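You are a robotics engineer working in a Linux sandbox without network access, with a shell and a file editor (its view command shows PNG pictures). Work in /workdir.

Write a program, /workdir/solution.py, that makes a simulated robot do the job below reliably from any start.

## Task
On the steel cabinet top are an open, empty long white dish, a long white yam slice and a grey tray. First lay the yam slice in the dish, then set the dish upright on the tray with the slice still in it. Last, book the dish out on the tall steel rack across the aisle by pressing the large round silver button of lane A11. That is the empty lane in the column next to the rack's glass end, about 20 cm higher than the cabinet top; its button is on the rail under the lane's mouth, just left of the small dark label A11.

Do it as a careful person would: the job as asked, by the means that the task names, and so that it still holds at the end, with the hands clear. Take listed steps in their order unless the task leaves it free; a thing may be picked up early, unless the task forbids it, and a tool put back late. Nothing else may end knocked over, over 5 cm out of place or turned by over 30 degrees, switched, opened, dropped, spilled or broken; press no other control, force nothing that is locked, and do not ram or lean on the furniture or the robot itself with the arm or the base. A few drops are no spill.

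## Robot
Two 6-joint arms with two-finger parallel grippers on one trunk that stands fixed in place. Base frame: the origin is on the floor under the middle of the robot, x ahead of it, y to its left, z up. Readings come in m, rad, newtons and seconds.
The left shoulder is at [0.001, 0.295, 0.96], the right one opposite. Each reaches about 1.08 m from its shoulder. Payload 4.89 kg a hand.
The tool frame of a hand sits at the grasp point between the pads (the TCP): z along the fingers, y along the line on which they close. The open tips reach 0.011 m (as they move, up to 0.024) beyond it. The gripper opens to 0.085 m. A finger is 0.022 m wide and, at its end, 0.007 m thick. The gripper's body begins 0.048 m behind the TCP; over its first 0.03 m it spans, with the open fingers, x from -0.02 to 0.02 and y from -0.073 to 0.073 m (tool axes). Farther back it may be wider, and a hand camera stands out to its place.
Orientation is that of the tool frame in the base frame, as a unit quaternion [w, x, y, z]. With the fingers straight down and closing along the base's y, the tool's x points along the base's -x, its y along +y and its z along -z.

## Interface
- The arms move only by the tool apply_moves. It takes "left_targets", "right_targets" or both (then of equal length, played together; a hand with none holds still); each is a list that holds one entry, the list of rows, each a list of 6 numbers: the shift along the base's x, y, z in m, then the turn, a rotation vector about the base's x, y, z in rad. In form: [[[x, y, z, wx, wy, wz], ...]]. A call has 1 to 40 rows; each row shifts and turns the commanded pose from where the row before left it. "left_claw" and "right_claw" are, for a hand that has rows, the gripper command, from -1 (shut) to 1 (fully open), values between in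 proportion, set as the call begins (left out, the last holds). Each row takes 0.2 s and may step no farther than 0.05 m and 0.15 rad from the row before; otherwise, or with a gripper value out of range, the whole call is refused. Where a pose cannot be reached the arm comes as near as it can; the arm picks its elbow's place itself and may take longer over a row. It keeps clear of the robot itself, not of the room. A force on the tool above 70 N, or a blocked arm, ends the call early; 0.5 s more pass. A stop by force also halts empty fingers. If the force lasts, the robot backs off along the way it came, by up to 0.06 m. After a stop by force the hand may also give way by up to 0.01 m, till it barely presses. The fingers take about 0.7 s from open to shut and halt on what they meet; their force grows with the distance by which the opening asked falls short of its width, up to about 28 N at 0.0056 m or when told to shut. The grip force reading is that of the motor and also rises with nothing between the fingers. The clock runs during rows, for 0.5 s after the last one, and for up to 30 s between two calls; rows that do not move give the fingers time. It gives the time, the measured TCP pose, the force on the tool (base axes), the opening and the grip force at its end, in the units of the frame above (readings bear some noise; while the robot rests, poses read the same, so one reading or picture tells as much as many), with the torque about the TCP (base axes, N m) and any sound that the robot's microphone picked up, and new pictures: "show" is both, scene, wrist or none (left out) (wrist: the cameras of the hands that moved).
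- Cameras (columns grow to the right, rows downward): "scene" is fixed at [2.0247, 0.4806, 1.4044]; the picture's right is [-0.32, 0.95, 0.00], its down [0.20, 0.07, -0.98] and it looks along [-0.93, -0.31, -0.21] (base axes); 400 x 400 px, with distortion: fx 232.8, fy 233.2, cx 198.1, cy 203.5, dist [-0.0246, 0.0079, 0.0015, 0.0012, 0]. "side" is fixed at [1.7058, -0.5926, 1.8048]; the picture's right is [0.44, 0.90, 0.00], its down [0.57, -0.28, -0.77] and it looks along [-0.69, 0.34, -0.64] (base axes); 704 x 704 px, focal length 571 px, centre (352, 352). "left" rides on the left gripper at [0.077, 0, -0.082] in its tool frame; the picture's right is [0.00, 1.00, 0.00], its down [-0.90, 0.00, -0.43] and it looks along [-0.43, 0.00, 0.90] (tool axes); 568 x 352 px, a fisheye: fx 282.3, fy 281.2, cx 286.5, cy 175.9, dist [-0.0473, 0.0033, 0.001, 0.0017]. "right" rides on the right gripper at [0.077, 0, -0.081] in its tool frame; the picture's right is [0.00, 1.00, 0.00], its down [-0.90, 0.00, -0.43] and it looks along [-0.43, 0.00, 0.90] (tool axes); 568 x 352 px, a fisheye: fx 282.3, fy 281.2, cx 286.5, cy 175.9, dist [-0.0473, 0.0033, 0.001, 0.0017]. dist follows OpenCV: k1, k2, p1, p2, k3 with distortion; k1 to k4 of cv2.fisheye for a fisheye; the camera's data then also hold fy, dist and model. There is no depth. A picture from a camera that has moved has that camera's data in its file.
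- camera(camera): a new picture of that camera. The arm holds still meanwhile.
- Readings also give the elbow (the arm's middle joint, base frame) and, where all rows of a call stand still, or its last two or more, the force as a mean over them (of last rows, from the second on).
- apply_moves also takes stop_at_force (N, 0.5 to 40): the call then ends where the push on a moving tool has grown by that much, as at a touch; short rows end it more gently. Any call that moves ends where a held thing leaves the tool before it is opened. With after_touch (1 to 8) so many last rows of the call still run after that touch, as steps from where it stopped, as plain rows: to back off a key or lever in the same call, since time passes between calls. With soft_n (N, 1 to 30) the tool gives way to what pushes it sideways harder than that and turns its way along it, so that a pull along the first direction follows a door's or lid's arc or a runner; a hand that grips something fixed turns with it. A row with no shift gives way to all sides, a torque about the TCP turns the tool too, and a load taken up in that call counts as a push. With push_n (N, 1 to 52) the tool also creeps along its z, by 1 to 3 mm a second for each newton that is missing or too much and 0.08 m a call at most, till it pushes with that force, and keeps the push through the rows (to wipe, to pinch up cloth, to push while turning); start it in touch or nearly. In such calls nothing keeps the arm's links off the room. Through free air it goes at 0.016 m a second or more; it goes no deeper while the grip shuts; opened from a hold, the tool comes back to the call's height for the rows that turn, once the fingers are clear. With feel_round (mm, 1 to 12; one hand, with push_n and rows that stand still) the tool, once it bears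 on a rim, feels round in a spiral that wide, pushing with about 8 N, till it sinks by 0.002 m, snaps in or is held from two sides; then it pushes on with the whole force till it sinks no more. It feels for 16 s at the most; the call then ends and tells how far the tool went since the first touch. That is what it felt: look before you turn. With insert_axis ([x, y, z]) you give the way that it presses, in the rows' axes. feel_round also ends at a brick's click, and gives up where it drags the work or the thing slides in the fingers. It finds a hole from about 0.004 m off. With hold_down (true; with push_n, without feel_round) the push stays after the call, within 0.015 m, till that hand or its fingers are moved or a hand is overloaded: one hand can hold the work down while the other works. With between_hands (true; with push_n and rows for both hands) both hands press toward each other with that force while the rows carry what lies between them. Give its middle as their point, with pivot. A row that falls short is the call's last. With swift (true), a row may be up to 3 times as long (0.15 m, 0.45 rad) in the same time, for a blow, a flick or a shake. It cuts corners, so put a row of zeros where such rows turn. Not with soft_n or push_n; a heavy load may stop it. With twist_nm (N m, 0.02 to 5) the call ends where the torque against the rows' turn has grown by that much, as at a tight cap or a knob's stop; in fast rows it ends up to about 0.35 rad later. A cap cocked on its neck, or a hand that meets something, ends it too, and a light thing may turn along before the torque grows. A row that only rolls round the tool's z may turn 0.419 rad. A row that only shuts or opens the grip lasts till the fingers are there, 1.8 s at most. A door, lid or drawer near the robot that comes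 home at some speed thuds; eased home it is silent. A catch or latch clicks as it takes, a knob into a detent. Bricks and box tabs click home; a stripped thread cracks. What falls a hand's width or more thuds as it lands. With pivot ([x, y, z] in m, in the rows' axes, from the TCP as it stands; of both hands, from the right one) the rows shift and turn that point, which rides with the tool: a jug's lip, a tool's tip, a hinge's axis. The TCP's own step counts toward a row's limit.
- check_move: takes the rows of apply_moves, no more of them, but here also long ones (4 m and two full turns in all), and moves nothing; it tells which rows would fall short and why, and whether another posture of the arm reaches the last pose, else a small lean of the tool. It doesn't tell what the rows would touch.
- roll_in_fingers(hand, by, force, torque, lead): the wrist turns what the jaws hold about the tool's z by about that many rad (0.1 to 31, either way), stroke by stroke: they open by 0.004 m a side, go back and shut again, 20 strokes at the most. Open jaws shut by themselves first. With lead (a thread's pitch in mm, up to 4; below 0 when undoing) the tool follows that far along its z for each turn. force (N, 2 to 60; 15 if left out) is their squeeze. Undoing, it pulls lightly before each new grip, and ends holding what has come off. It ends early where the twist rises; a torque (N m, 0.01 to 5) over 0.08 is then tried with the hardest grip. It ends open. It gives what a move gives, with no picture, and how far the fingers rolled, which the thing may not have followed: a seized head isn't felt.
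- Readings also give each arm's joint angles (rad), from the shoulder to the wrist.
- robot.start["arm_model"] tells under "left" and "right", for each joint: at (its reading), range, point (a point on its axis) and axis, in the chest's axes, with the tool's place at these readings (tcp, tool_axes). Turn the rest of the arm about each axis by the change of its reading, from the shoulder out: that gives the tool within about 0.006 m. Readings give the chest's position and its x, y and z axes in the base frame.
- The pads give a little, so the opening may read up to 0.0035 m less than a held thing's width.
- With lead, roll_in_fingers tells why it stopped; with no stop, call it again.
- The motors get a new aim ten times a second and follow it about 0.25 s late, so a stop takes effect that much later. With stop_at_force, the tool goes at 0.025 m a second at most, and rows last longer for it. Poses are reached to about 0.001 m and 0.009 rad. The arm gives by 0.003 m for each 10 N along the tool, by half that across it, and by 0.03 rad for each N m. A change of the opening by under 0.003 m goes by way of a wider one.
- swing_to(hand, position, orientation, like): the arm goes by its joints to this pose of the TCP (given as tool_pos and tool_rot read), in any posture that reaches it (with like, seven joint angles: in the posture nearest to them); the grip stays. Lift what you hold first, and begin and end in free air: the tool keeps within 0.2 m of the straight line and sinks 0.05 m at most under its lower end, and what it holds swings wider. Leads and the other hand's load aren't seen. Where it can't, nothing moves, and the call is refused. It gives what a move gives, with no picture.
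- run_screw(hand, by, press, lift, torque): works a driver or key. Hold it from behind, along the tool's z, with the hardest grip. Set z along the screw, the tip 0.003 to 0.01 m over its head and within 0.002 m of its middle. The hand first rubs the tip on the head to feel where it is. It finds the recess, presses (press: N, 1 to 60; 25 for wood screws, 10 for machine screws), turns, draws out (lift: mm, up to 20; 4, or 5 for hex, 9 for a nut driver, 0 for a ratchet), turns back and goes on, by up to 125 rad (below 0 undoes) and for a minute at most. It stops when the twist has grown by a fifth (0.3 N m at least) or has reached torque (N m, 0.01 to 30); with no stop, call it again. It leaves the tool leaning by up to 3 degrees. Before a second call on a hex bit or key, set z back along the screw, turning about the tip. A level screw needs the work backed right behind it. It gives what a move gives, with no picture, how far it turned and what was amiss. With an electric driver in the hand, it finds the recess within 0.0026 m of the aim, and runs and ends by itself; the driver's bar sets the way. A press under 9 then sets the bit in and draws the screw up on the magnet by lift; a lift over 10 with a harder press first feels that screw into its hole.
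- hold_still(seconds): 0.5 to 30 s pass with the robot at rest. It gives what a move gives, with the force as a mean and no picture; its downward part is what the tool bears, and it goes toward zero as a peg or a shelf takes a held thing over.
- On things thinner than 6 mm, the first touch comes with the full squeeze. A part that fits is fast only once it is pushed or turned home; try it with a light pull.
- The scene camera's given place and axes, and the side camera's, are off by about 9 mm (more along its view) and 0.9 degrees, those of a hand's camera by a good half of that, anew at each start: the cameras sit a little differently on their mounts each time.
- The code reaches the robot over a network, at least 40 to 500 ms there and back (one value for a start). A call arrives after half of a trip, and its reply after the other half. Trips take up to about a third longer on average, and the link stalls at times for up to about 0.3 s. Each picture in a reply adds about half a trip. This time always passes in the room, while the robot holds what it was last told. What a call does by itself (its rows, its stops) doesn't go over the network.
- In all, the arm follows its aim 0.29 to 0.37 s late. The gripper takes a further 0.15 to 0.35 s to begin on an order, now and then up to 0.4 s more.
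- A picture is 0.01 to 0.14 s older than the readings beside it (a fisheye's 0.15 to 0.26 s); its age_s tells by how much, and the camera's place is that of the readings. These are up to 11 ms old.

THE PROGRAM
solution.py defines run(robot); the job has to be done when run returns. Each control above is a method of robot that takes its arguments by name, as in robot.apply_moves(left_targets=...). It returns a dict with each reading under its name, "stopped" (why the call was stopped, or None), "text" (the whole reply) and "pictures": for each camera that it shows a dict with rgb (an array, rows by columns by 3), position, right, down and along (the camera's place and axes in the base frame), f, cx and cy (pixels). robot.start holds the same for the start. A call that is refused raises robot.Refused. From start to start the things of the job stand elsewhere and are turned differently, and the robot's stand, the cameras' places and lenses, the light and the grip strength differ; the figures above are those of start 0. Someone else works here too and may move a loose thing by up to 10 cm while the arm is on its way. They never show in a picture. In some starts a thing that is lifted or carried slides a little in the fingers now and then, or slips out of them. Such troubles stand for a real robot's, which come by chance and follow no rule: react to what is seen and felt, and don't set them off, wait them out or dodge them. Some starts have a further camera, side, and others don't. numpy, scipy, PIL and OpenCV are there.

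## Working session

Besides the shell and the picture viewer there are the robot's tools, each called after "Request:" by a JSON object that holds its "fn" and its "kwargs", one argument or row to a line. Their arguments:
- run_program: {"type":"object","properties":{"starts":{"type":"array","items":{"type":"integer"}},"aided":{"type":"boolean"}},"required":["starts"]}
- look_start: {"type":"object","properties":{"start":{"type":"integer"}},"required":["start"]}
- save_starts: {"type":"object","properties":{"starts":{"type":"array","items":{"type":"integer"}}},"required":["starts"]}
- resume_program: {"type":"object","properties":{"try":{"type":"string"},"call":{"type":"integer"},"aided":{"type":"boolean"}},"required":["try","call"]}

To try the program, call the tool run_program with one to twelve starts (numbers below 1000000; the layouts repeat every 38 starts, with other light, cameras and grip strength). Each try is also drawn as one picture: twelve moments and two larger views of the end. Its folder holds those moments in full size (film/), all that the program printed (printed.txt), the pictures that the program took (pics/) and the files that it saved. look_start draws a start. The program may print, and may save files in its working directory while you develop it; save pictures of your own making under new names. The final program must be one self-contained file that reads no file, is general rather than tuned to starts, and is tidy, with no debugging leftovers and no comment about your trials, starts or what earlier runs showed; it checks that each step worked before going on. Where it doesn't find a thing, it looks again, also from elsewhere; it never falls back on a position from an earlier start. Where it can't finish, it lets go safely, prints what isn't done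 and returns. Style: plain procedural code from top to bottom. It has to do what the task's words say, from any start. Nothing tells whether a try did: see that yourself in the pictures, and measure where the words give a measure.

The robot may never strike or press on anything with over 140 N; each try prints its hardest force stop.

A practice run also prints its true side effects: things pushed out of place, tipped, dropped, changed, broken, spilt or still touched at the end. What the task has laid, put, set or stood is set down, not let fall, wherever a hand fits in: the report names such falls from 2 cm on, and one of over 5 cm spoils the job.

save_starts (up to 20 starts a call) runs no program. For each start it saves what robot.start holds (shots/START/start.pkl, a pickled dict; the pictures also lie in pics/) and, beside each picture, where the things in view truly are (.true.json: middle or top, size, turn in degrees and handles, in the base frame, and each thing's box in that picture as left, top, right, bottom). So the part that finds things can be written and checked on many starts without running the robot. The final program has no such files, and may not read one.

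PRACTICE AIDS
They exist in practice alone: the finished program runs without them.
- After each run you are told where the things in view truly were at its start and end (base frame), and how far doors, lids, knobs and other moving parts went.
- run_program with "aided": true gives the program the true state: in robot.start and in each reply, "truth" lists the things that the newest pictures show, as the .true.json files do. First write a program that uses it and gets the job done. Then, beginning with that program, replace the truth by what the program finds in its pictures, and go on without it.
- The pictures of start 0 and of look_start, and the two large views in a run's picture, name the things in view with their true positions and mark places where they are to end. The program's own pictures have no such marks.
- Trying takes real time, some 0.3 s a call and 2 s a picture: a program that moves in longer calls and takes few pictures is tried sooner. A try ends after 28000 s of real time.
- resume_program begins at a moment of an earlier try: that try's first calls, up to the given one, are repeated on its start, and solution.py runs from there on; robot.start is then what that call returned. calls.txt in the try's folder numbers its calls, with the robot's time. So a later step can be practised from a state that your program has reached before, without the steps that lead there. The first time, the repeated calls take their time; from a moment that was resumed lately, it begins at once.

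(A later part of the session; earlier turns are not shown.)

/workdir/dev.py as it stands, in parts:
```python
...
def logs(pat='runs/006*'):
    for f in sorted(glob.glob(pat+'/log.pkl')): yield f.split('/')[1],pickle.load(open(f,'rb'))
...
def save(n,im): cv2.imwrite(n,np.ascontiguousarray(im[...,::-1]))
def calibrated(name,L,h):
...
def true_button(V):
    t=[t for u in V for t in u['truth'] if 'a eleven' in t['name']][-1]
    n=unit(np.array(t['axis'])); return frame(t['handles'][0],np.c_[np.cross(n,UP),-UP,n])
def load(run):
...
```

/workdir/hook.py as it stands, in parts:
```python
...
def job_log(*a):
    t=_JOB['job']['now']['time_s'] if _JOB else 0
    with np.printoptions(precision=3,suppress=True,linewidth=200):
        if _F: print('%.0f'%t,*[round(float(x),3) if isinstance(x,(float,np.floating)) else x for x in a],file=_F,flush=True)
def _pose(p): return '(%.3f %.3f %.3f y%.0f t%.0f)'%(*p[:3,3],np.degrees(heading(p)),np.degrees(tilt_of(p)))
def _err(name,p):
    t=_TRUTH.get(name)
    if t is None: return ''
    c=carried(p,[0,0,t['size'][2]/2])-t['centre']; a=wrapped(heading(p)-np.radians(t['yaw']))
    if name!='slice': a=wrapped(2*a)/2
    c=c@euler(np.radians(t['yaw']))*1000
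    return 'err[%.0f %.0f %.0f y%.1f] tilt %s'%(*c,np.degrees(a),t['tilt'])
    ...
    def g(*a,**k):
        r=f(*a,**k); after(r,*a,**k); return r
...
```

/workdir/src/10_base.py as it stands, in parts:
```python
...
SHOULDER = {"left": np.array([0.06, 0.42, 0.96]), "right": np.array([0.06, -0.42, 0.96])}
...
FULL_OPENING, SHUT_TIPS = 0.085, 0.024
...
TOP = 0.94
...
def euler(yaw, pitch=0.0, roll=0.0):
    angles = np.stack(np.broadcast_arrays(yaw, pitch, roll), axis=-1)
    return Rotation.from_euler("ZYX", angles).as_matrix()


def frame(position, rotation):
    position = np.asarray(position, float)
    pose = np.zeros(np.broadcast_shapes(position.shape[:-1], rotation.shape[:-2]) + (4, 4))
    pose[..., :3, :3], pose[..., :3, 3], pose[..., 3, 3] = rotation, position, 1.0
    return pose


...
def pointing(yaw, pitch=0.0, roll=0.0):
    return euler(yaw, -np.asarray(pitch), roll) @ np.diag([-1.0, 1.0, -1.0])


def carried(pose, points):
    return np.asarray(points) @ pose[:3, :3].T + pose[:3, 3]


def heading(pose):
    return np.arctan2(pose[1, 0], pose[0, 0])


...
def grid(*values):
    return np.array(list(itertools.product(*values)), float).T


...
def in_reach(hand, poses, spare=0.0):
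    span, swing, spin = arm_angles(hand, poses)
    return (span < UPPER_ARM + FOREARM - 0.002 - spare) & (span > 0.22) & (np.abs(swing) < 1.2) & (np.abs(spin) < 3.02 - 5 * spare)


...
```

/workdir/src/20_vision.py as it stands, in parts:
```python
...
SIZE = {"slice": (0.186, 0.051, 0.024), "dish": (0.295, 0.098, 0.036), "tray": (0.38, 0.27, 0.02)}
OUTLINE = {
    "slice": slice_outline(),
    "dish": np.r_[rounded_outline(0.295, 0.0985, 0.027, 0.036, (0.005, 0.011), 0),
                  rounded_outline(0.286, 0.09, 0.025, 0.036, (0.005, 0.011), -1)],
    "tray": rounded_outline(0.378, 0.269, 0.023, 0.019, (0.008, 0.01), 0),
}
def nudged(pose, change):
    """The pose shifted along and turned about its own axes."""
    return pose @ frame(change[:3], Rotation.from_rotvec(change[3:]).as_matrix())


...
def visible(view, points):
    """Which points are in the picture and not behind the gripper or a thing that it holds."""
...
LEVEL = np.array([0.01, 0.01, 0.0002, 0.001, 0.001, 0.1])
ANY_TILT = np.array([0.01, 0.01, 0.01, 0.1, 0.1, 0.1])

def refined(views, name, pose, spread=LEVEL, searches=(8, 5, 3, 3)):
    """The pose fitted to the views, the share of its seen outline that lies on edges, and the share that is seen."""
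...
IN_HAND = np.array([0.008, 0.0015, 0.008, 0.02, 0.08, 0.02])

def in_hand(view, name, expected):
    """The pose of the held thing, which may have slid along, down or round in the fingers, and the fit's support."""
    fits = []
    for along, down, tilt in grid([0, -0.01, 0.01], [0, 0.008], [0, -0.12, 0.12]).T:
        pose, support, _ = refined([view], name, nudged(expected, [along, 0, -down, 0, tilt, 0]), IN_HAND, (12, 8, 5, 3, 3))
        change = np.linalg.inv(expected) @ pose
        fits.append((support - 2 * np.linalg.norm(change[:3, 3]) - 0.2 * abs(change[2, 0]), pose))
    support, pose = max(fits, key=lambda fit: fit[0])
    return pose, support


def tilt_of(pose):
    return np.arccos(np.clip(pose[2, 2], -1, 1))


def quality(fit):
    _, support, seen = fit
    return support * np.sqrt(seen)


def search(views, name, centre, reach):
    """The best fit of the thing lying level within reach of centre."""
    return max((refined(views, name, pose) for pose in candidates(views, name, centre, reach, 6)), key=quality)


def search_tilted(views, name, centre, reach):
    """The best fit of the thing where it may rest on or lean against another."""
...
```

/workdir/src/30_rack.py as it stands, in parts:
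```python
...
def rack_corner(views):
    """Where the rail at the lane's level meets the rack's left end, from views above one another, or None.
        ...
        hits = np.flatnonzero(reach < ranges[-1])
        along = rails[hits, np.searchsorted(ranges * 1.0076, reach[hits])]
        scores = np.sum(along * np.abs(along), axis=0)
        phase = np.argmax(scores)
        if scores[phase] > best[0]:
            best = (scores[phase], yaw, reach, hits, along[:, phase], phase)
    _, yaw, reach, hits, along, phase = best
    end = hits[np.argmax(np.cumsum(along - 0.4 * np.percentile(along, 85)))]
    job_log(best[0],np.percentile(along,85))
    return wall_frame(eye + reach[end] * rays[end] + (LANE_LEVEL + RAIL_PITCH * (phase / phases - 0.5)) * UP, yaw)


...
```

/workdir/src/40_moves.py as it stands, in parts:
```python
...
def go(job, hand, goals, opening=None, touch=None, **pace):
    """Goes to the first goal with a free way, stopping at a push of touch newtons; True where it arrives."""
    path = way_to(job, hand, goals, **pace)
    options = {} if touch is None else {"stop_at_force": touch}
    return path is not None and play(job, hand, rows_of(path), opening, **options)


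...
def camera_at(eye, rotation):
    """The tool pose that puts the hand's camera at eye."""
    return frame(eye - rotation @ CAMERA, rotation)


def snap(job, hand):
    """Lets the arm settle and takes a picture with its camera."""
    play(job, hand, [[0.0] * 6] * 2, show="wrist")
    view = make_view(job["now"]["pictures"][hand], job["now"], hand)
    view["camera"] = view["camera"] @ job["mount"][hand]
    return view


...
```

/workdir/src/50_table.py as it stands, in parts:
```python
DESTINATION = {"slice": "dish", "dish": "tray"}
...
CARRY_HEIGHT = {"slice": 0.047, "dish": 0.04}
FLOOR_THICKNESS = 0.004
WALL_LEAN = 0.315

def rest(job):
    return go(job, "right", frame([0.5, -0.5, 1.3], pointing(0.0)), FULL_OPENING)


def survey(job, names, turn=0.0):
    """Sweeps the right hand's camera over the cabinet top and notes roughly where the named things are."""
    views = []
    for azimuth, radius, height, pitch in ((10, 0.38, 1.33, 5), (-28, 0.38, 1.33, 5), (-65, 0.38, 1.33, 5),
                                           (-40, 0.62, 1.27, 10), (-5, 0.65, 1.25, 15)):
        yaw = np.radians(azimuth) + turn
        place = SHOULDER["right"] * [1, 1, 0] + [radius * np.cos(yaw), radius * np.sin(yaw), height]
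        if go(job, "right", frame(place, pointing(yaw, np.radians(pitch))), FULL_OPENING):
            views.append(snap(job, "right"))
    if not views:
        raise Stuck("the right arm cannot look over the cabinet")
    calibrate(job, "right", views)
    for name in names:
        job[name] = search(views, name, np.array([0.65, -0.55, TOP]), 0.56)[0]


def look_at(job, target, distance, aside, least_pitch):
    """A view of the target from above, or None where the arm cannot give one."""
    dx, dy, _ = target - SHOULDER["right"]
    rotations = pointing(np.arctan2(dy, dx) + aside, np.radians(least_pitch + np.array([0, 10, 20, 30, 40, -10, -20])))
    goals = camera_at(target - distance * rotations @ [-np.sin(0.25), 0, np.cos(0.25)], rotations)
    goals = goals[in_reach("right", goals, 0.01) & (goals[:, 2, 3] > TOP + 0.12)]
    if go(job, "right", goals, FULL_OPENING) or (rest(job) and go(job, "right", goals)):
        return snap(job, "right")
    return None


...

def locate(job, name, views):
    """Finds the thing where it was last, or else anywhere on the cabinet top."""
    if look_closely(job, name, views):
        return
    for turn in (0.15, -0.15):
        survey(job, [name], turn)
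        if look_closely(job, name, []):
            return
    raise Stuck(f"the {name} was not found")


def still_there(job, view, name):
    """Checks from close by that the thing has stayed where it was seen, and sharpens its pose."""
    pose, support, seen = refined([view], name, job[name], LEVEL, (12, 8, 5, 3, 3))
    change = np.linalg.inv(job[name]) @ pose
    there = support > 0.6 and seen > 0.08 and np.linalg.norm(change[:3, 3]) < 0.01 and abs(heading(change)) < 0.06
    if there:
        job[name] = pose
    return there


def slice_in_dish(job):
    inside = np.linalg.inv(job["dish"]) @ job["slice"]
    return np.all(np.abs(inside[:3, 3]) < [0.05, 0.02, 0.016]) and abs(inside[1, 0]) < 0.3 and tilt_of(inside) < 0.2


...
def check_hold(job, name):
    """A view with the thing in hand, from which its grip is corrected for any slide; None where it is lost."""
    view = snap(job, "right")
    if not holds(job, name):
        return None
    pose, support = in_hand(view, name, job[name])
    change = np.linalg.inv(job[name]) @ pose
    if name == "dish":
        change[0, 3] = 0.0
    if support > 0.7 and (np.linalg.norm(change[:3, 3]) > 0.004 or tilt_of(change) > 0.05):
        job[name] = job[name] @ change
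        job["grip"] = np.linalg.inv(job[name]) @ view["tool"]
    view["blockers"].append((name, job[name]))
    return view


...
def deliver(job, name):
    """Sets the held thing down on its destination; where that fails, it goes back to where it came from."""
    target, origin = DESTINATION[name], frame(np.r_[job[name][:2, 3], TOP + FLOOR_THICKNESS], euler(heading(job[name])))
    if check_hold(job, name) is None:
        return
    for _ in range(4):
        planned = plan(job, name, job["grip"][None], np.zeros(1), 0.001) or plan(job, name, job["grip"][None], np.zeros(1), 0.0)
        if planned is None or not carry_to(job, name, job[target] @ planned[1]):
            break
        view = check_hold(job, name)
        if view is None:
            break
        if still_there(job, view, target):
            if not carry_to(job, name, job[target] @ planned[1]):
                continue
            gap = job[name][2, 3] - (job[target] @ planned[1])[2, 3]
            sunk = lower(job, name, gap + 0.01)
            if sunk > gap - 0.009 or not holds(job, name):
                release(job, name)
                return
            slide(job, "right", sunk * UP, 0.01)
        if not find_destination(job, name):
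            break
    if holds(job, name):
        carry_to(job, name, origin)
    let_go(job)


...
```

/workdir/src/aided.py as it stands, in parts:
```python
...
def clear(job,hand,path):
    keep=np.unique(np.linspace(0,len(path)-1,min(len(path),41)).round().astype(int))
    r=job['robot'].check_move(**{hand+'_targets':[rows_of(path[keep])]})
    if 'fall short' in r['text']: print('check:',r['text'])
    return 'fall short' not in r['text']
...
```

```bash
cd /workdir && cat hook.py dev.py build.sh; ls runs; ls runs/007_start77
```

```text
# ---- development hook ----
import pickle as _pk, time as _tm, traceback as _tb
_LOG=[]; _F=None; _TRUTH={}; _JOB={}
_N={'slice':'yam slice','dish':'long dish','tray':'service tray'}
def job_log(*a):
    t=_JOB['job']['now']['time_s'] if _JOB else 0
    with np.printoptions(precision=3,suppress=True,linewidth=200):
        if _F: print('%.0f'%t,*[round(float(x),3) if isinstance(x,(float,np.floating)) else x for x in a],file=_F,flush=True)
def _pose(p): return '(%.3f %.3f %.3f y%.0f t%.0f)'%(*p[:3,3],np.degrees(heading(p)),np.degrees(tilt_of(p)))
def _err(name,p):
    t=_TRUTH.get(name)
    if t is None: return ''
    c=carried(p,[0,0,t['size'][2]/2])-t['centre']; a=wrapped(heading(p)-np.radians(t['yaw']))
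    if name!='slice': a=wrapped(2*a)/2
    c=c@euler(np.radians(t['yaw']))*1000
    return 'err[%.0f %.0f %.0f y%.1f] tilt %s'%(*c,np.degrees(a),t['tilt'])
def _wrap(fn,after):
    f=globals()[fn]
    def g(*a,**k):
        r=f(*a,**k); after(r,*a,**k); return r
    globals()[fn]=g
def _snap(v,job,hand):
    import inspect
    tag='/'.join(f.function for f in inspect.stack()[2:7] if f.function!='g')
    n=job['now']; tr=n.get('truth',[])
    for k,nm in _N.items():
        for t in tr:
            if t['name']==nm and t['centre'][2]<1.06 and 'yaw' in t: _TRUTH[k]=t
    _LOG.append(dict(tag=tag,cam=hand,pic=v['picture'],truth=tr,mount=job['mount'][hand].copy(),r={k:x for k,x in n.items() if k not in('pictures','arm_model','truth')}))
    job_log('  snap',len(_LOG)-1,tag.split('/')[0],np.array(n[hand+'_tool_pos']),'open',n[hand+'_opening'])
_wrap('snap',_snap)
def _play(r,job,hand,rows,opening=None,**o):
    n=job['now']
    if n['stopped'] or n.get('heard'): job_log('  STOP',hand,str(n['stopped'])[:70],'heard',n.get('heard'),np.array(n[hand+'_tool_pos']),np.array(n[hand+'_contact_force']),n[hand+'_opening'])
    elif hand=='left' and len(rows)==4 and n['left_opening']<0.01: job_log('  step',np.array(n['left_tool_pos'])*1000,np.array(n['left_contact_force']))
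_wrap('play',_play)
_wrap('way_to',lambda r,job,hand,goals,**k: r is None and job_log('  NO WAY',hand,len(np.reshape(goals,(-1,4,4))),np.reshape(goals,(-1,4,4))[:1,:3,3]))
_wrap('mount_error',lambda r,v: job_log('mount',r[0],r[1]*1000))
for _s in ('search','search_tilted'): _wrap(_s,lambda r,v,name,*a,_s=_s: job_log(_s,name,len(v),_pose(r[0]),'sup',r[1],'seen',r[2],_err(name,r[0])))
_wrap('refined',lambda r,v,name,pose,spread=None,searches=None: searches==(12,8,5,3,3) and spread is LEVEL and job_log('track',name,_pose(r[0]),'sup',r[1],'seen',r[2],'moved',(np.linalg.inv(pose)@r[0])[:3,3]*1000,_err(name,r[0])))
_wrap('in_hand',lambda r,v,name,e: job_log('in hand',name,_pose(r[0]),'sup',r[1],'slid',(np.linalg.inv(e)@r[0])[:3,3]*1000,_err(name,r[0])))
_wrap('plan',lambda r,job,name,g,c,s: job_log('plan',name,s,None if r is None else ('grip',r[0][:3,3],r[0][:3,2],'spot',_pose(r[1]))))
_wrap('lower',lambda r,job,name,d: job_log('lower',name,'asked',d,'went',r))
_wrap('rack_corner',lambda r,v: job_log('corner',None if r is None else (r[:3,3],np.degrees(np.arctan2(r[1,2],r[0,2])))))
_wrap('find_label',lambda r,*a: job_log('label',r[0][:3,3],r[1]))
_wrap('sight_crossing',lambda r,*a: job_log('crossing',r))
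_EV=[]
for _s in ('pick_up','deliver','still_there','find_destination','slice_in_dish','dish_on_tray','look_closely','survey','press_button','let_go'):
    def _a(r,job,*a,_s=_s):
        _JOB['job']=job; nm=[x for x in a if isinstance(x,str)]
        job_log('==',_s,*nm,r)
        if _s not in('look_closely','still_there','slice_in_dish','dish_on_tray') or (not r and _s in('look_closely','still_there')): _EV.append(_s[:5]+''.join(':'+x[0] for x in nm)+('' if r or r is None else '!'))
    _wrap(_s,_a)
_run=run
def run(robot):
    global _F
    _F=open('debug.txt','w'); t0=_tm.process_time()
    f=fill_and_serve
    def first(job): _JOB['job']=job; f(job)
    globals()['fill_and_serve']=first
    try: _run(robot)
    except Exception: _tb.print_exc()
    print(' '.join(_EV),'| t=%.0f cpu=%.0f pics=%d'%(_JOB['job']['now']['time_s'],_tm.process_time()-t0,len(_LOG)))
    _pk.dump(_LOG,open('log.pkl','wb')); _F.close()
import numpy as np; np.set_printoptions(precision=2,suppress=True,linewidth=200)
import pickle,glob,time,sys,os
for _f in sorted(glob.glob('/workdir/src/[0-9]*.py')): exec(compile(open(_f).read(),_f,'exec'))
def job_log(*a): pass
NAMES={'slice':'yam slice','dish':'long dish','tray':'service tray'}
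def truth_pose(l,name):
    for t in l['truth']:
        if t['name']==NAMES[name] and t['centre'][2]<1.06 and 'yaw' in t:
            return frame([t['centre'][0],t['centre'][1],t['centre'][2]-t['size'][2]/2],euler(np.radians(t['yaw'])))
def logs(pat='runs/006*'):
    for f in sorted(glob.glob(pat+'/log.pkl')): yield f.split('/')[1],pickle.load(open(f,'rb'))
def draw(view,pts,k=2,im=None,col=(255,0,0),mask=None,cam=None):
    if im is None: im=cv2.resize(view['picture']['rgb'],None,fx=k,fy=k,interpolation=cv2.INTER_CUBIC)
    for i,u in enumerate(project(view,pts,cam)):
        if abs(u).max()<5000: cv2.circle(im,(int((u[0]+.5)*k),int((u[1]+.5)*k)),1,col if mask is None or mask[i] else (0,0,255),-1)
    return im
def save(n,im): cv2.imwrite(n,np.ascontiguousarray(im[...,::-1]))
def calibrated(name,L,h):
    fn=f'/workdir/v/cal_{name}_{h}.pkl'
    if not os.path.exists(fn):
        pickle.dump(mount_error([make_view(l['pic'],l['r'],h) for l in L if l['cam']==h and l['tag'] in ('start','survey','rack far')])[1],open(fn,'wb'))
    c=pickle.load(open(fn,'rb')); out=[]
    for l in L:
        if l['cam']==h:
            v=make_view(l['pic'],l['r'],h); v['camera']=nudged(v['camera'],c); v['tag']=l['tag']; v['truth']=l['truth']; v['r']=l['r']; out.append(v)
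    return out
def err(p,t,name):
    d=(np.linalg.inv(t)@p); a=wrapped(heading(d))
    if name!='slice': a=wrapped(2*a)/2
    return np.r_[d[:3,3]*1000,np.degrees(a)]
def true_button(V):
    t=[t for u in V for t in u['truth'] if 'a eleven' in t['name']][-1]
    n=unit(np.array(t['axis'])); return frame(t['handles'][0],np.c_[np.cross(n,UP),-UP,n])
def load(run):
    V=[]
    for l in pickle.load(open(glob.glob(f'/workdir/runs/*{run}/log.pkl')[-1] if '/' not in run else run+'/log.pkl','rb')):
        v=make_view(l['pic'],l['r'],l['cam']); v['raw']=v['camera']; v.update(tag=l['tag'].split('/')[0],tags=l['tag'],truth=l['truth'],r=l['r'],cam=l['cam'],mount=l['mount']); V.append(v)
    for h in ('left','right'):
        H=[v for v in V if v['cam']==h]
        for v in H: v['camera']=v['raw']@H[-1]['mount']
    return V
#!/bin/bash
cd /workdir; cat src/[0-9]*.py > solution.py; [ "$1" = dev ] && cat hook.py >> solution.py; python3 -c "import solution" && wc -l solution.py
003_start0
004_start0
005_start2
006_start38
006_start40
006_start46
006_start49
006_start53
006_start55
006_start62
006_start63
006_start66
006_start67
006_start73
006_start74
007_start74
007_start77
calls.txt
debug.txt
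film
film.png
log.pkl
pics
printed.txt
solution.py
```

```bash
cd /workdir && cat runs/007_start77/debug.txt | cut -c1-220; cat runs/007_start77/printed.txt
```

```text
4   snap 0 survey [ 0.435 -0.354  1.33 ] open 0.085
8   snap 1 survey [ 0.394 -0.598  1.331] open 0.085
13   snap 2 survey [ 0.222 -0.764  1.329] open 0.085
18   snap 3 survey [ 0.534 -0.818  1.27 ] open 0.085
23   snap 4 survey [ 0.708 -0.477  1.249] open 0.085
23 mount 1.0 [-5.462  0.165 -8.379  0.036 -0.741 -1.77 ]
23 search slice 5 (0.728 -0.757 0.939 y125 t0) sup 0.901 seen 1.0 err[-1 -1 -1 y0.2] tilt 0
23 search dish 5 (0.723 -0.395 0.939 y77 t0) sup 0.78 seen 1.0 err[0 -1 -1 y-0.1] tilt 0
23 search tray 5 (1.017 -0.637 0.941 y81 t0) sup 0.986 seen 1.0 err[-0 1 1 y0.3] tilt 0
23 == survey None
42   snap 5 look_at [ 0.721 -0.396  1.169] open 0.085
42 search dish 1 (0.724 -0.395 0.939 y77 t0) sup 0.863 seen 1.0 err[0 -2 -1 y-0.1] tilt 0
42 == look_closely dish True
48   snap 6 look_at [ 0.727 -0.755  1.167] open 0.085
48 search slice 1 (0.728 -0.757 0.941 y125 t0) sup 0.989 seen 1.0 err[-1 -0 1 y0.1] tilt 0
48 == look_closely slice True
48 == slice_in_dish False
48 plan slice 0.002 ('grip', array([0.   , 0.   , 0.026]), array([ 0.,  0., -1.]), 'spot', '(0.000 0.000 0.004 y0 t0)')
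53   snap 7 pick_up [ 0.728 -0.757  1.027] open 0.085
53 track slice (0.728 -0.756 0.941 y125 t0) sup 0.925 seen 1.0 moved [0.333 0.027 0.737] err[-1 -0 1 y0.1] tilt 0
53 == still_there slice True
66   STOP right stopped in row 5 (right hand): the held thing left the tool; the comma heard None [ 0.728 -0.756  1.013] [ 0.6  0.7 -0.4] 0.0
66 == pick_up slice False
71   snap 8 look_at [ 0.721 -0.395  1.167] open 0.085
71 search dish 1 (0.723 -0.395 0.939 y77 t0) sup 0.869 seen 1.0 err[0 -1 -1 y-0.1] tilt 0
71 == look_closely dish True
76   snap 9 look_at [ 0.726 -0.756  1.177] open 0.085
76 search slice 1 (0.725 -0.754 0.948 y125 t0) sup 0.892 seen 1.0 err[3 1 8 y-0.2] tilt 0
76 == look_closely slice True
76 == slice_in_dish False
76 plan slice 0.002 ('grip', array([0.   , 0.   , 0.026]), array([ 0.,  0., -1.]), 'spot', '(0.000 0.000 0.004 y0 t0)')
82   snap 10 pick_up [ 0.725 -0.755  1.034] open 0.085
82 track slice (0.727 -0.757 0.946 y125 t0) sup 0.71 seen 1.0 moved [-3.575 -0.232 -1.99 ] err[-1 1 6 y-0.2] tilt 0
82 == still_there slice True
94 == pick_up slice True
95   snap 11 check_hold [ 0.728 -0.757  1.013] open 0.049
95 in hand slice (0.727 -0.757 0.978 y125 t0) sup 0.946 slid [ 0.467  0.08  -8.519] err[-0 0 -2 y-0.1] tilt 0
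95 plan slice 0.001 ('grip', array([-0.001, -0.   ,  0.035]), array([ 0.004, -0.003, -1.   ]), 'spot', '(0.000 0.000 0.004 y0 t0)')
103   snap 12 check_hold [ 0.724 -0.397  1.021] open 0.048
103 in hand slice (0.724 -0.395 0.981 y75 t0) sup 0.972 slid [ 0.344 -0.171 -5.36 ] err[1 0 -2 y0.5] tilt 0
103 track dish (0.722 -0.395 0.939 y77 t0) sup 0.955 seen 0.262 moved [0.003 1.306 0.608] err[0 -0 -1 y-0.0] tilt 0
103 == still_there dish True
109   STOP right stopped in row 18 (right hand): the force on the tool changed by as mu heard None [ 0.722 -0.396  0.982] [-1.   0.  -2.1] 0.048
109 lower slice asked 0.053 went 0.044
114 == deliver slice None
120   snap 13 look_at [ 0.721 -0.395  1.168] open 0.085
120 search dish 1 (0.723 -0.395 0.939 y77 t0) sup 0.845 seen 1.0 err[-0 -1 -1 y-0.1] tilt 0
120 == look_closely dish True
120 search slice 1 (0.723 -0.396 0.944 y77 t0) sup 1.0 seen 1.0 err[-1 -1 -0 y0.0] tilt 0
120 == look_closely slice True
120 == slice_in_dish True
126   snap 14 look_at [ 0.849 -0.598  1.193] open 0.085
126 search tray 1 (1.017 -0.637 0.940 y81 t0) sup 0.964 seen 1.0 err[-0 1 0 y0.3] tilt 0
126 == look_closely tray True
126 == dish_on_tray False
126 plan dish 0.002 ('grip', array([0.   , 0.047, 0.039]), array([-0.   , -0.31 , -0.951]), 'spot', '(0.000 0.032 0.004 y0 t0)')
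134   snap 15 pick_up [ 0.659 -0.381  1.035] open 0.015
134 track dish (0.724 -0.390 0.939 y77 t0) sup 0.919 seen 0.44 moved [5.066 0.158 0.057] err[5 -1 -1 y-0.0] tilt 0
134 == still_there dish True
134 track slice (0.721 -0.395 0.946 y77 t0) sup 1.0 seen 0.667 moved [0.216 1.535 2.045] err[-0 1 2 y-0.2] tilt 0
134 == still_there slice True
144 == pick_up dish True
146   snap 16 check_hold [ 0.678 -0.38   1.022] open 0.005
146 in hand dish (0.725 -0.390 0.984 y77 t2) sup 0.863 slid [-0.01  -0.938  4.589] err[6 1 2 y-0.0] tilt 0
146 plan dish 0.001 ('grip', array([-0.001,  0.049,  0.036]), array([-0.001, -0.335, -0.942]), 'spot', '(0.000 0.000 0.004 y0 t0)')
154   snap 17 check_hold [ 0.969 -0.629  1.015] open 0.005
154 in hand dish (1.017 -0.636 0.980 y82 t0) sup 0.998 slid [0.044 0.858 0.463] err[5 1 2 y-0.4] tilt 2
154 track tray (1.016 -0.637 0.940 y83 t0) sup 0.688 seen 0.116 moved [-0.02   0.881  0.002] err[-0 0 0 y1.5] tilt 0
154 == still_there tray True
159   STOP right stopped in row 13 (right hand): the force on the tool changed by as mu heard None [ 0.967 -0.632  0.987] [-1.3  0.9 -1.4] 0.005
159 lower dish asked 0.047 went 0.03
163 == deliver dish None
170   snap 18 look_at [ 0.903 -0.613  1.146] open 0.085
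170 search dish 1 (1.017 -0.644 0.944 y83 t0) sup 0.97 seen 1.0 err[-0 -0 0 y-0.3] tilt 0
170 == look_closely dish True
170 search slice 1 (1.016 -0.644 0.949 y82 t0) sup 1.0 seen 1.0 err[-0 1 1 y0.5] tilt 0
170 == look_closely slice True
170 == slice_in_dish True
170 search tray 1 (1.019 -0.637 0.940 y81 t0) sup 0.993 seen 1.0 err[-1 3 -0 y0.4] tilt 0
170 == look_closely tray True
170 == dish_on_tray True
182   snap 19 find_lane [0.521 0.297 1.367] open 0.086
186   snap 20 find_lane [0.467 0.352 1.367] open 0.086
190   snap 21 find_lane [0.468 0.352 1.286] open 0.086
194   snap 22 find_lane [0.521 0.298 1.286] open 0.086
194 mount 0.966 [ 1.561  6.214  4.452  2.46  -2.723  6.954]
194 3.696 0.127
194 corner (array([0.577, 0.887, 1.144]), np.float64(91.0))
217   snap 23 face [0.59  0.727 1.145] open 0.086
217 label [0.654 0.897 1.15 ] 0.904
224   snap 24 face [0.621 0.798 1.185] open 0.086
224 label [0.653 0.885 1.149] 0.938
229   snap 25 aim_at_button [0.607 0.803 1.148] open 0.086
229 label [0.652 0.891 1.148] 0.941
229 crossing [0.653 0.894 1.149]
238   step [ 607.1  840.4 1147.9] [ 0.5 -0.2  0.8]
240   step [ 607.   841.7 1147.9] [ 0.1 -0.4 -0.8]
242   step [ 606.8  843.  1147.8] [ 0.5 -0.3 -0.4]
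244   step [ 607.6  843.9 1148. ] [ 0.2  0.4 -0.2]
245   step [ 607.3  845.1 1148. ] [-0.6  0.2  0.2]
247   step [ 607.3  846.5 1147.8] [-0.2 -0.5 -0.3]
249   step [ 607.1  848.3 1148.2] [ 0.  -0.1  0.2]
250   step [ 607.7  848.8 1147.9] [0.7 0.4 0. ]
252   step [ 607.7  850.2 1148. ] [ 0.3  0.  -0.2]
254   step [ 606.9  850.8 1148.2] [-0.1  0.  -0.9]
256   step [ 607.6  851.7 1148. ] [-0.6  0.   0.2]
257   step [ 608.   853.6 1148. ] [-0.3 -0.1  0.5]
259   step [ 607.9  854.5 1148.1] [ 0.  -2.   0.2]
261   step [ 607.4  855.7 1148. ] [ 1.7 -2.4  0.4]
262   STOP left None heard click [0.607 0.857 1.148] [ 0.  -2.7 -1.3] 0.0
264   step [ 607.3  857.5 1148.3] [ 0.7 -3.3 -0.2]
266   step [ 607.4  857.9 1148.3] [-1.2 -5.7  0.8]
268   step [ 607.3  857.9 1148.3] [ 1.  -7.3  1.3]
268 == press_button True
Done: the slice is in the dish, the dish is on the tray and lane A11 is booked out.
surve pick_:s! pick_:s deliv:s pick_:d deliv:d press | t=270 cpu=30 pics=26
```

```bash
cd /workdir && cat runs/007_start74/debug.txt | cut -c1-220; cat t.py
```

```text
3   snap 0 survey [ 0.434 -0.355  1.331] open 0.085
7   snap 1 survey [ 0.395 -0.598  1.328] open 0.085
11   snap 2 survey [ 0.221 -0.765  1.332] open 0.085
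15   snap 3 survey [ 0.533 -0.816  1.27 ] open 0.085
19   snap 4 survey [ 0.711 -0.476  1.248] open 0.085
19 mount 1.0 [-0.56   2.432 -4.292  0.195  8.33   3.933]
19 search slice 5 (0.153 -0.893 0.942 y-179 t0) sup 0.667 seen 1.0 err[3 -3 2 y-0.8] tilt 0
19 search dish 5 (0.306 -0.690 0.941 y45 t0) sup 0.688 seen 1.0 err[2 -3 1 y-0.1] tilt 0
19 search tray 5 (0.475 -0.917 0.939 y45 t0) sup 0.901 seen 1.0 err[3 -4 -1 y-0.0] tilt 0
19 == survey None
40   snap 5 look_at [ 0.307 -0.69   1.168] open 0.085
40 search dish 1 (0.308 -0.691 0.940 y45 t0) sup 0.821 seen 1.0 err[1 -1 0 y-0.1] tilt 0
40 == look_closely dish True
44   snap 6 look_at [ 0.152 -0.891  1.172] open 0.085
44 search slice 1 (0.154 -0.894 0.943 y-179 t0) sup 0.645 seen 1.0 err[2 -2 3 y-0.5] tilt 0
49   snap 7 look_at [ 0.11  -0.851  1.161] open 0.085
49 search slice 2 (0.153 -0.893 0.945 y-178 t0) sup 0.661 seen 1.0 err[3 -3 5 y-0.4] tilt 0
49 search_tilted slice 2 (0.154 -0.897 0.945 y-178 t9) sup 0.86 seen 1.0 err[3 -1 4 y0.3] tilt 0
49 == look_closely slice True
49 == slice_in_dish False
49 plan slice 0.002 ('grip', array([0.   , 0.   , 0.026]), array([ 0.,  0., -1.]), 'spot', '(0.000 0.000 0.004 y180 t0)')
61   snap 8 pick_up [ 0.149 -0.887  1.029] open 0.085
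61 track slice (0.157 -0.900 0.944 y-178 t9) sup 0.817 seen 1.0 moved [-2.982  2.816 -0.898] err[-0 2 4 y-0.5] tilt 0
61 == still_there slice True
71 == pick_up slice True
72   snap 9 check_hold [ 0.155 -0.895  1.015] open 0.05
72 in hand slice (0.162 -0.902 0.983 y-178 t9) sup 0.895 slid [-4.139  0.876 -8.125] err[-6 3 -2 y-0.3] tilt 0
72 plan slice 0.001 ('grip', array([ 0.009, -0.002,  0.033]), array([-0.113,  0.005, -0.994]), 'spot', '(0.000 0.000 0.004 y180 t0)')
78   snap 10 check_hold [ 0.299 -0.697  1.021] open 0.051
78 in hand slice (0.304 -0.695 0.990 y-136 t3) sup 0.981 slid [ 3.676 -0.436  0.917] err[-2 2 -2 y0.2] tilt 9
78 track dish (0.310 -0.693 0.940 y45 t0) sup 0.905 seen 0.25 moved [ 0.009 -2.648 -0.081] err[1 1 -0 y-0.2] tilt 0
78 == still_there dish True
84   STOP right stopped in row 17 (right hand): the force on the tool changed by as mu heard None [ 0.307 -0.693  0.978] [ 0.  -0.1 -1.9] 0.051
84 lower slice asked 0.053 went 0.041
88 == deliver slice None
93   snap 11 look_at [ 0.309 -0.692  1.167] open 0.085
93 search dish 1 (0.307 -0.690 0.940 y45 t0) sup 0.768 seen 1.0 err[1 -2 -0 y-0.2] tilt 0
97   snap 12 look_at [ 0.247 -0.675  1.16 ] open 0.085
97 search dish 2 (0.307 -0.691 0.939 y45 t0) sup 0.729 seen 1.0 err[1 -1 -1 y-0.1] tilt 0
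97 search_tilted dish 2 (0.307 -0.690 0.939 y45 t2) sup 0.807 seen 1.0 err[1 -1 -1 y-0.2] tilt 0
106   snap 13 look_at [ 0.299 -0.632  1.158] open 0.085
106 search dish 3 (0.307 -0.691 0.938 y45 t0) sup 0.726 seen 1.0 err[1 -1 -2 y-0.1] tilt 0
106 search_tilted dish 3 (0.307 -0.691 0.938 y45 t1) sup 0.754 seen 1.0 err[2 -1 -2 y-0.0] tilt 0
106 == look_closely dish True
106 search slice 1 (0.306 -0.689 0.946 y-136 t0) sup 0.763 seen 1.0 err[-1 -4 2 y0.1] tilt 0
116   snap 14 look_at [ 0.246 -0.675  1.166] open 0.085
116 search slice 2 (0.306 -0.688 0.947 y-136 t0) sup 0.688 seen 1.0 err[-1 -4 3 y0.1] tilt 0
116 search_tilted slice 2 (0.308 -0.695 0.943 y-135 t10) sup 0.914 seen 1.0 err[3 0 -1 y1.0] tilt 0
116 == look_closely slice True
116 == slice_in_dish True
126   snap 15 look_at [ 0.461 -0.898  1.243] open 0.085
126 search tray 1 (0.477 -0.918 0.938 y45 t0) sup 0.97 seen 0.978 err[2 -2 -2 y-0.0] tilt 0
126 == look_closely tray True
126 == dish_on_tray False
126 plan dish 0.002 ('grip', array([0.   , 0.047, 0.039]), array([-0.   , -0.31 , -0.951]), 'spot', '(0.000 0.000 0.004 y0 t0)')
132   snap 16 pick_up [ 0.261 -0.648  1.036] open 0.015
132 track dish (0.309 -0.693 0.940 y45 t0) sup 0.899 seen 0.411 moved [-0.116 -2.116  1.353] err[2 1 -0 y-0.2] tilt 0
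132 == still_there dish True
132 track slice (0.312 -0.695 0.942 y-135 t10) sup 0.968 seen 0.667 moved [-3.049  2.807 -1.851] err[-0 3 -2 y0.8] tilt 0
132 == still_there slice True
137   STOP right stopped in row 11 (right hand): the force on the tool changed by as mu heard None [ 0.275 -0.659  0.98 ] [-1.5 -0.2  1. ] 0.015
142   STOP right stopped in row 5 (right hand): the held thing left the tool; the comma heard None [ 0.274 -0.661  1.021] [ 0.3 -0.2 -0.8] 0.0
142 == pick_up dish False
147   snap 17 look_at [ 0.306 -0.693  1.176] open 0.085
147 search dish 1 (0.311 -0.695 0.942 y45 t0) sup 0.661 seen 1.0 err[1 -2 2 y-0.4] tilt 0
152   snap 18 look_at [ 0.252 -0.681  1.161] open 0.085
152 search dish 2 (0.311 -0.696 0.939 y45 t0) sup 0.732 seen 1.0 err[2 -1 -1 y-0.3] tilt 0
152 search_tilted dish 2 (0.310 -0.696 0.939 y45 t2) sup 0.786 seen 1.0 err[1 -2 -1 y-0.5] tilt 0
161   snap 19 look_at [ 0.303 -0.636  1.158] open 0.085
161 search dish 3 (0.311 -0.696 0.938 y45 t0) sup 0.76 seen 1.0 err[1 -1 -2 y-0.4] tilt 0
161 search_tilted dish 3 (0.311 -0.696 0.939 y45 t1) sup 0.786 seen 1.0 err[1 -1 -1 y-0.4] tilt 0
161 == look_closely dish True
161 search slice 1 (0.310 -0.694 0.948 y-136 t0) sup 0.839 seen 1.0 err[-1 -4 4 y-0.2] tilt 0
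161 == look_closely slice True
161 == slice_in_dish True
171   snap 20 look_at [ 0.463 -0.9    1.244] open 0.085
171 search tray 1 (0.477 -0.917 0.937 y45 t0) sup 0.934 seen 0.986 err[2 -3 -3 y-0.1] tilt 0
171 == look_closely tray True
171 == dish_on_tray False
171 plan dish 0.002 ('grip', array([ 0.   , -0.047,  0.039]), array([ 0.   ,  0.31 , -0.951]), 'spot', '(0.000 0.000 0.004 y0 t0)')
178   snap 21 pick_up [ 0.356 -0.745  1.034] open 0.014
178 track dish (0.312 -0.698 0.940 y44 t0) sup 0.897 seen 0.405 moved [-0.564 -1.444  1.255] err[2 0 -0 y-0.6] tilt 0
178 == still_there dish True
178 track slice (0.316 -0.701 0.950 y-136 t0) sup 0.983 seen 0.645 moved [0.765 9.298 1.741] err[0 5 6 y-0.2] tilt 0
178 == still_there slice True
187 == pick_up dish True
188   snap 22 check_hold [ 0.344 -0.731  1.02 ] open 0.005
188 in hand dish (0.311 -0.697 0.982 y44 t1) sup 0.972 slid [-0.027 -0.552  1.535] err[2 2 -0 y-0.7] tilt 0
188 plan dish 0.001 ('grip', array([ 0.001, -0.048,  0.04 ]), array([-0.001,  0.309, -0.951]), 'spot', '(0.000 0.000 0.004 y0 t0)')
194   snap 23 check_hold [ 0.513 -0.952  1.016] open 0.005
194 in hand dish (0.479 -0.918 0.978 y45 t1) sup 0.948 slid [-0.039 -0.468  1.793] err[2 1 1 y-0.2] tilt 0
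194 track tray (0.480 -0.921 0.937 y44 t0) sup 0.941 seen 0.123 moved [ 0.014 -5.121  0.011] err[2 2 -3 y-0.5] tilt 0
194 == still_there tray True
199   STOP right stopped in row 16 (right hand): the force on the tool changed by as mu heard None [ 0.514 -0.955  0.983] [-0.5  0.1 -1.9] 0.005
199 lower dish asked 0.046 went 0.035
202 == deliver dish None
208   snap 24 look_at [ 0.48  -0.918  1.173] open 0.085
208 search dish 1 (0.479 -0.919 0.943 y45 t0) sup 0.946 seen 1.0 err[1 -1 -1 y-0.5] tilt 0
208 == look_closely dish True
208 search slice 1 (0.476 -0.919 0.946 y-136 t0) sup 0.602 seen 1.0 err[2 -2 -2 y-0.1] tilt 0
214   snap 25 look_at [ 0.418 -0.902  1.166] open 0.085
214 search slice 2 (0.475 -0.919 0.948 y-136 t0) sup 0.715 seen 1.0 err[3 -2 0 y0.1] tilt 0
214 search_tilted slice 2 (0.478 -0.921 0.949 y-136 t8) sup 1.0 seen 1.0 err[2 -1 1 y-0.1] tilt 0
214 == look_closely slice True
214 == slice_in_dish True
222   snap 26 look_at [ 0.466 -0.904  1.242] open 0.085
222 search tray 1 (0.476 -0.918 0.937 y45 t0) sup 0.971 seen 1.0 err[2 -3 -3 y-0.1] tilt 0
222 == look_closely tray True
222 == dish_on_tray True
231   snap 27 find_lane [0.522 0.296 1.364] open 0.085
234   snap 28 find_lane [0.467 0.354 1.368] open 0.085
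237   snap 29 find_lane [0.468 0.352 1.285] open 0.085
240   snap 30 find_lane [0.521 0.297 1.288] open 0.085
240 mount 0.92 [-0.97  -1.828 -5.912  4.277  2.569  1.625]
240 2.576 0.038
240 corner (array([0.24 , 0.977, 1.087]), np.float64(45.00000000000001))
240   NO WAY left 48 [[0.136 0.857 1.087]]
240   NO WAY left 48 [[0.008 0.985 1.087]]
267   snap 31 face [0.323 0.72  1.196] open 0.085
267 label [0.477 0.69  1.098] 0.268
273   snap 32 find_lane [0.562 0.196 1.369] open 0.085
276   snap 33 find_lane [0.507 0.253 1.365] open 0.085
278   snap 34 find_lane [0.506 0.251 1.286] open 0.085
282   snap 35 find_lane [0.562 0.197 1.286] open 0.085
282 mount 0.977 [-0.229  0.308 -0.087  2.898  1.407  1.129]
282 2.752 0.051
282 corner (array([0.509, 0.542, 1.18 ]), np.float64(45.00000000000001))
297   snap 36 face [0.416 0.411 1.215] open 0.085
297 label [0.589 0.406 1.171] 0.261
305   snap 37 face [0.344 0.496 1.248] open 0.085
305 label [0.528 0.523 1.17 ] 0.257
318   snap 38 face [0.531 0.296 1.18 ] open 0.085
318 label [0.76  0.33  1.164] 0.312
318 == let_go None
exec(open('dev.py').read())
import collections
def job_log(*a): print('    ',np.array(a).round(3),end='')
D={name:calibrated(name,L,'right') for name,L in logs()}
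for r in ('007_start74','007_start77'): D[r]=load(r)
R=collections.defaultdict(list)
for name,V in D.items():
    for v in V:
        if v['tag'] in ('look slice','look dish','final','look_at','hover slice','pick_up'):
            for n in ('slice','dish','tray'):
                T=truth_pose(v,n)
                if T is None or visible(v,carried(T,OUTLINE[n][:,:3])).mean()<0.85 or np.linalg.norm(T[:3,3]-v['camera'][:3,3])>0.45: continue
                p,s,_=refined([v],n,T); R[n,'level',v['tag'] in('hover slice','pick_up')].append(np.r_[s,err(p,T,n)])
        if v['tag'] in ('lifted slice','over dish','lifted dish','over tray','check_hold') and v['opening']>0.002:
            n='slice' if v['opening']>0.02 else 'dish'; T=truth_pose(v,n)
            if [t['tilt'] for t in v['truth'] if t['name']==NAMES[n]][0]>1: continue
            p,s=in_hand(v,n,T); d=np.linalg.inv(T)@p; R[n,'hand',0].append(np.r_[s,d[:3,3]*1000,np.degrees(d[2,0])])
for k,a in sorted(R.items()):
    a=np.array(a); print(k,len(a),'sup',np.sort(a[:,0])[:4],np.median(a[:,0]).round(2),'mean',a[:,1:].mean(0),'max',abs(a[:,1:]).max(0))
for r in ('007_start74','007_start77'):
    V=D[r]; B=true_button(V); F=[v for v in V if v['tag']=='find_lane']
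    for k in range(0,len(F),4):
        d=np.linalg.inv(B)@rack_corner(F[k:k+4]); print(r,d[:3,3]*1000,np.degrees(d[0,2]).round(1))
for name,L in logs():
    V=calibrated(name,L,'left'); B=true_button(V)
    d=np.linalg.inv(B)@rack_corner([v for v in V if v['tag']=='rack far']); print(name,d[:3,3]*1000,np.degrees(d[0,2]).round(1))
```

```bash
cd /workdir && python3 - <<'E'
import re
p='src/50_table.py'; s=open(p).read()

s=s.replace('''def survey(job, names, turn=0.0):''','''def settled(job, name, pose):
    """The pose laid level on what is under it: the cabinet top, the tray, the dish or both of these."""
    level = TOP
    while name in DESTINATION:
        name = DESTINATION[name]
        if np.all(2 * np.abs(np.linalg.inv(job[name]) @ pose)[:2, 3] < SIZE[name][:2]):
            level += FLOOR_THICKNESS
    return frame(np.r_[pose[:2, 3], level], euler(heading(pose)))


def survey(job, names, turn=0.0):''')

a=s.index('def look_at('); b=s.index('def locate(')
s=s[:a]+'''def look_at(job, target, distance, aside):
    """A view of the target from above, aside by that share of the distance; None where the arm cannot give one."""
    dx, dy, _ = target - SHOULDER["right"]
    rotations = pointing(np.arctan2(dy, dx), np.radians([0, 10, 20, 30, 40, -10, -20]))
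    goals = camera_at(target - distance * rotations @ [-0.25, aside, 0.97], rotations)
    goals = goals[in_reach("right", goals, 0.01) & (goals[:, 2, 3] > TOP + 0.12)]
    if go(job, "right", goals, FULL_OPENING) or (rest(job) and go(job, "right", goals)):
        return snap(job, "right")
    return None


def shows_well(view, name, pose):
    return (visible(view, carried(pose, OUTLINE[name][:, :3])).mean() > 0.95
            and np.linalg.norm(view["camera"][:3, 3] - pose[:3, 3]) < 0.36)


def look_closely(job, name, views):
    """Measures the thing near its last known place, adding views from both sides until the fit is clear."""
    fit, own = (None, 0.0, 0.0), []
    for aside in (0.0, 0.35, -0.35):
        centre = settled(job, name, job[name])[:3, 3]
        if not own and views and shows_well(views[-1], name, job[name]):
            view = views[-1]
        else:
            view = look_at(job, centre, 0.4 if name == "tray" else 0.32, aside)
        if view is None:
            continue
        own.append(view)
        views.append(view)
        fit = refined(own, name, settled(job, name, search(own, name, centre, 0.2)[0]))
        if fit[1] < 0.78 and len(own) > 1 and name != "tray":
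            tilted = search_tilted(own, name, centre, 0.2)
            fit = tilted if quality(tilted) > quality(fit) + 0.15 else fit
        if quality(fit) > 0.55:
            job[name] = fit[0]
        if fit[1] > 0.78 and fit[2] > 0.8:
            return True
    return fit[1] > 0.62 and fit[2] > 0.7


'''+s[b:]

a=s.index('def still_there('); b=s.index('def slice_in_dish(')
s=s[:a]+'''def still_there(job, view, name):
    """Checks from close by that the thing has stayed where it was seen; where enough of it shows, sharpens its pose."""
    pose, support, seen = refined([view], name, job[name], NEARLY_KNOWN, (12, 8, 5, 3, 3))
    change = np.linalg.inv(job[name]) @ pose
    there = support > 0.55 and seen > 0.05 and np.linalg.norm(change[:3, 3]) < 0.01 and abs(heading(change)) < 0.06
    if there and seen > 0.2:
        job[name] = pose
    return there


'''+s[b:]

a=s.index('    pose, support = in_hand(view, name, job[name])'); b=s.index('    view["blockers"].append')
s=s[:a]+'''    change, support = in_hand(view, name, job[name])
    if support > 0.7:
        job[name] = nudged(job[name], change * (np.abs(change) > LEAST_SLIDE[name]))
        job["grip"] = np.linalg.inv(job[name]) @ view["tool"]
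'''+s[b:]
s=s.replace('''FLOOR_THICKNESS = 0.004
''','''LEAST_SLIDE = {"slice": (0.006, 1, 0.005, 1, 0.085, 1), "dish": (1, 0.004, 0.005, 0.06, 0.03, 1)}
FLOOR_THICKNESS = 0.004
''')
s=s.replace('sunk > gap - 0.009','sunk > gap - 0.011')
open(p,'w').write(s)

p='src/20_vision.py'; s=open(p).read()
a=s.index('def in_hand('); b=s.index('def tilt_of(')
s=s[:a]+'''def in_hand(view, name, expected):
    """How the held thing has slid along, down or round in the fingers, as a change of pose, and the fit's support."""
    fits = []
    for along, down, tilt in grid([0, -0.01, 0.01], [0, 0.008], [0, -0.12, 0.12]).T:
        pose, support, _ = refined([view], name, nudged(expected, [along, 0, -down, 0, tilt, 0]), IN_HAND, (12, 8, 5, 3, 3))
        slid = np.linalg.inv(expected) @ pose
        change = np.r_[slid[:3, 3], Rotation.from_matrix(slid[:3, :3]).as_rotvec()]
        fits.append((change, support - 2 * np.linalg.norm(change[:3]) - 0.2 * abs(change[4])))
    return max(fits, key=lambda fit: fit[1])


'''+s[b:]
s=s.replace('''ANY_TILT =''','''NEARLY_KNOWN = np.array([0.002, 0.006, 0.0002, 0.001, 0.001, 0.03])
ANY_TILT =''')
open(p,'w').write(s)

p='hook.py'; s=open(p).read()
s=s.replace('spread is LEVEL','spread is NEARLY_KNOWN')
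s=s.replace("job_log('in hand',name,_pose(r[0]),'sup',r[1],'slid',(np.linalg.inv(e)@r[0])[:3,3]*1000,_err(name,r[0]))","job_log('in hand',name,_pose(nudged(e,r[0])),'sup',r[1],'slid',r[0]*1000,_err(name,nudged(e,r[0])))")
open(p,'w').write(s)
E
cat > t.py <<'E'
exec(open('dev.py').read())
for name,L in logs():
    V=calibrated(name,L,'left'); B=true_button(V)
    F=[v for v in V if v['tag']=='rack far']
    print(name,B[:3,3],[ (v['camera'][:3,3].round(2).tolist(), round(np.degrees(np.arctan2(v['camera'][1,2],v['camera'][0,2])))) for v in F])
E
python3 t.py
```

```text
006_start38 [0.6  0.88 1.15] [([0.37, 0.17, 1.29], 40), ([0.37, 0.17, 1.25], 41), ([0.37, 0.17, 1.21], 40)]
006_start40 [0.56 0.83 1.15] [([0.37, 0.18, 1.3], 40), ([0.37, 0.18, 1.26], 40), ([0.37, 0.18, 1.21], 40)]
006_start46 [0.56 0.83 1.15] [([0.37, 0.18, 1.3], 40), ([0.37, 0.18, 1.26], 40), ([0.37, 0.19, 1.22], 40)]
006_start49 [0.6  0.83 1.15] [([0.37, 0.18, 1.29], 40), ([0.37, 0.18, 1.25], 40), ([0.37, 0.18, 1.21], 40)]
006_start53 [0.56 0.83 1.15] [([0.37, 0.18, 1.29], 40), ([0.37, 0.18, 1.25], 40), ([0.37, 0.18, 1.21], 41)]
006_start55 [0.56 0.88 1.15] [([0.36, 0.17, 1.29], 40), ([0.36, 0.17, 1.26], 40), ([0.36, 0.17, 1.21], 40)]
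006_start62 [0.6  0.83 1.15] [([0.36, 0.18, 1.29], 40), ([0.36, 0.18, 1.25], 40), ([0.36, 0.18, 1.21], 40)]
006_start63 [0.6  0.78 1.15] [([0.37, 0.18, 1.29], 40), ([0.37, 0.18, 1.25], 40), ([0.37, 0.18, 1.21], 40)]
006_start66 [0.51 0.88 1.15] [([0.36, 0.18, 1.29], 40), ([0.36, 0.17, 1.25], 40), ([0.36, 0.17, 1.21], 40)]
006_start67 [0.56 0.83 1.15] [([0.36, 0.18, 1.3], 40), ([0.37, 0.18, 1.26], 40), ([0.36, 0.18, 1.22], 40)]
006_start73 [0.51 0.78 1.15] [([0.36, 0.19, 1.29], 40), ([0.37, 0.18, 1.25], 40), ([0.37, 0.19, 1.21], 41)]
006_start74 [0.98 0.19 1.15] [([0.36, 0.17, 1.29], 40), ([0.36, 0.17, 1.25], 40), ([0.36, 0.17, 1.21], 40)]
```

```bash
cd /workdir && cat > t.py <<'E'
exec(open('dev.py').read())
import inspect
src=open('src/30_rack.py').read().replace("job_log(best[0],np.percentile(along,85))","G.update(locals())")
G={}; exec(src)
import matplotlib; matplotlib.use('Agg'); import matplotlib.pyplot as plt
sets=[]
for name,L in logs():
    V=calibrated(name,L,'left'); sets.append((name,true_button(V),[v for v in V if v['tag']=='rack far']))
for r in ('007_start74','007_start77'):
    V=load(r); F=[v for v in V if v['tag']=='find_lane']
    for k in range(0,len(F),4): sets.append((r,true_button(V),F[k:k+4]))
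fig,ax=plt.subplots(5,3,figsize=(16,12)); out=[]
for a,(name,B,F) in zip(ax.ravel(),sets):
    c=rack_corner(F); g=G; hits=g['hits']
    pts=g['eye']+g['reach'][hits,None]*g['rays'][hits]; x=((pts-B[:3,3])@B[:3,:3])[:,0]
    r=g['rails']; from scipy.ndimage import maximum_filter
    m=maximum_filter(r,(1,5,3),mode='wrap')[hits,np.searchsorted(g['ranges']*1.0076,g['reach'][hits]),g['phase']]
    a.plot(x,g['along'],x,m); d=np.linalg.inv(B)@c; a.axvline(d[0,3]); a.set_xlim(-0.7,1.1); a.grid(); a.set_title('%s %s %.2f'%(name,(d[:3,3]*1000).round(),g['best'][0]))
plt.tight_layout(); plt.savefig('v/ends.png',dpi=70)
E
OMP_NUM_THREADS=1 python3 t.py
```

```text
Traceback (most recent call last):
  File "/workdir/t.py", line 5, in <module>
    import matplotlib; matplotlib.use('Agg'); import matplotlib.pyplot as plt
    ^^^^^^^^^^^^^^^^^
ModuleNotFoundError: No module named 'matplotlib'
```

```bash
cd /workdir && python3 - <<'E'
s=open('t.py').read()
s=s.replace("import matplotlib; matplotlib.use('Agg'); import matplotlib.pyplot as plt\n","")
s=s.replace("fig,ax=plt.subplots(5,3,figsize=(16,12)); out=[]\nfor a,(name,B,F) in zip(ax.ravel(),sets):","out=[]\nfor (name,B,F) in sets:")
a=s.index("    a.plot")
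s=s[:a]+'''    d=np.linalg.inv(B)@c; im=np.full((150,400,3),255,np.uint8)
    P=lambda x,y: np.c_[(np.asarray(x)+0.7)*220,120-np.asarray(y)*400].astype(np.int32)
    cv2.polylines(im,[P([-1,2],[0,0]),P([0,0],[-1,1])],False,(0,0,0)); cv2.polylines(im,[P([d[0,3]]*2,[-1,1])],False,(0,160,0))
    cv2.polylines(im,[P(x,g['along'])],False,(255,0,0)); cv2.polylines(im,[P(x,m)],False,(0,0,255))
    cv2.putText(im,'%s %s %.2f'%(name[4:],(d[:3,3]*1000).round(),g['best'][0]),(2,145),0,0.45,(0,0,0)); out.append(im)
save('v/ends.png',np.vstack([np.hstack(out[k:k+3]) for k in range(0,15,3)]))
'''
open('t.py','w').write(s)
E
OMP_NUM_THREADS=1 python3 t.py
```

```text
(no output)
```

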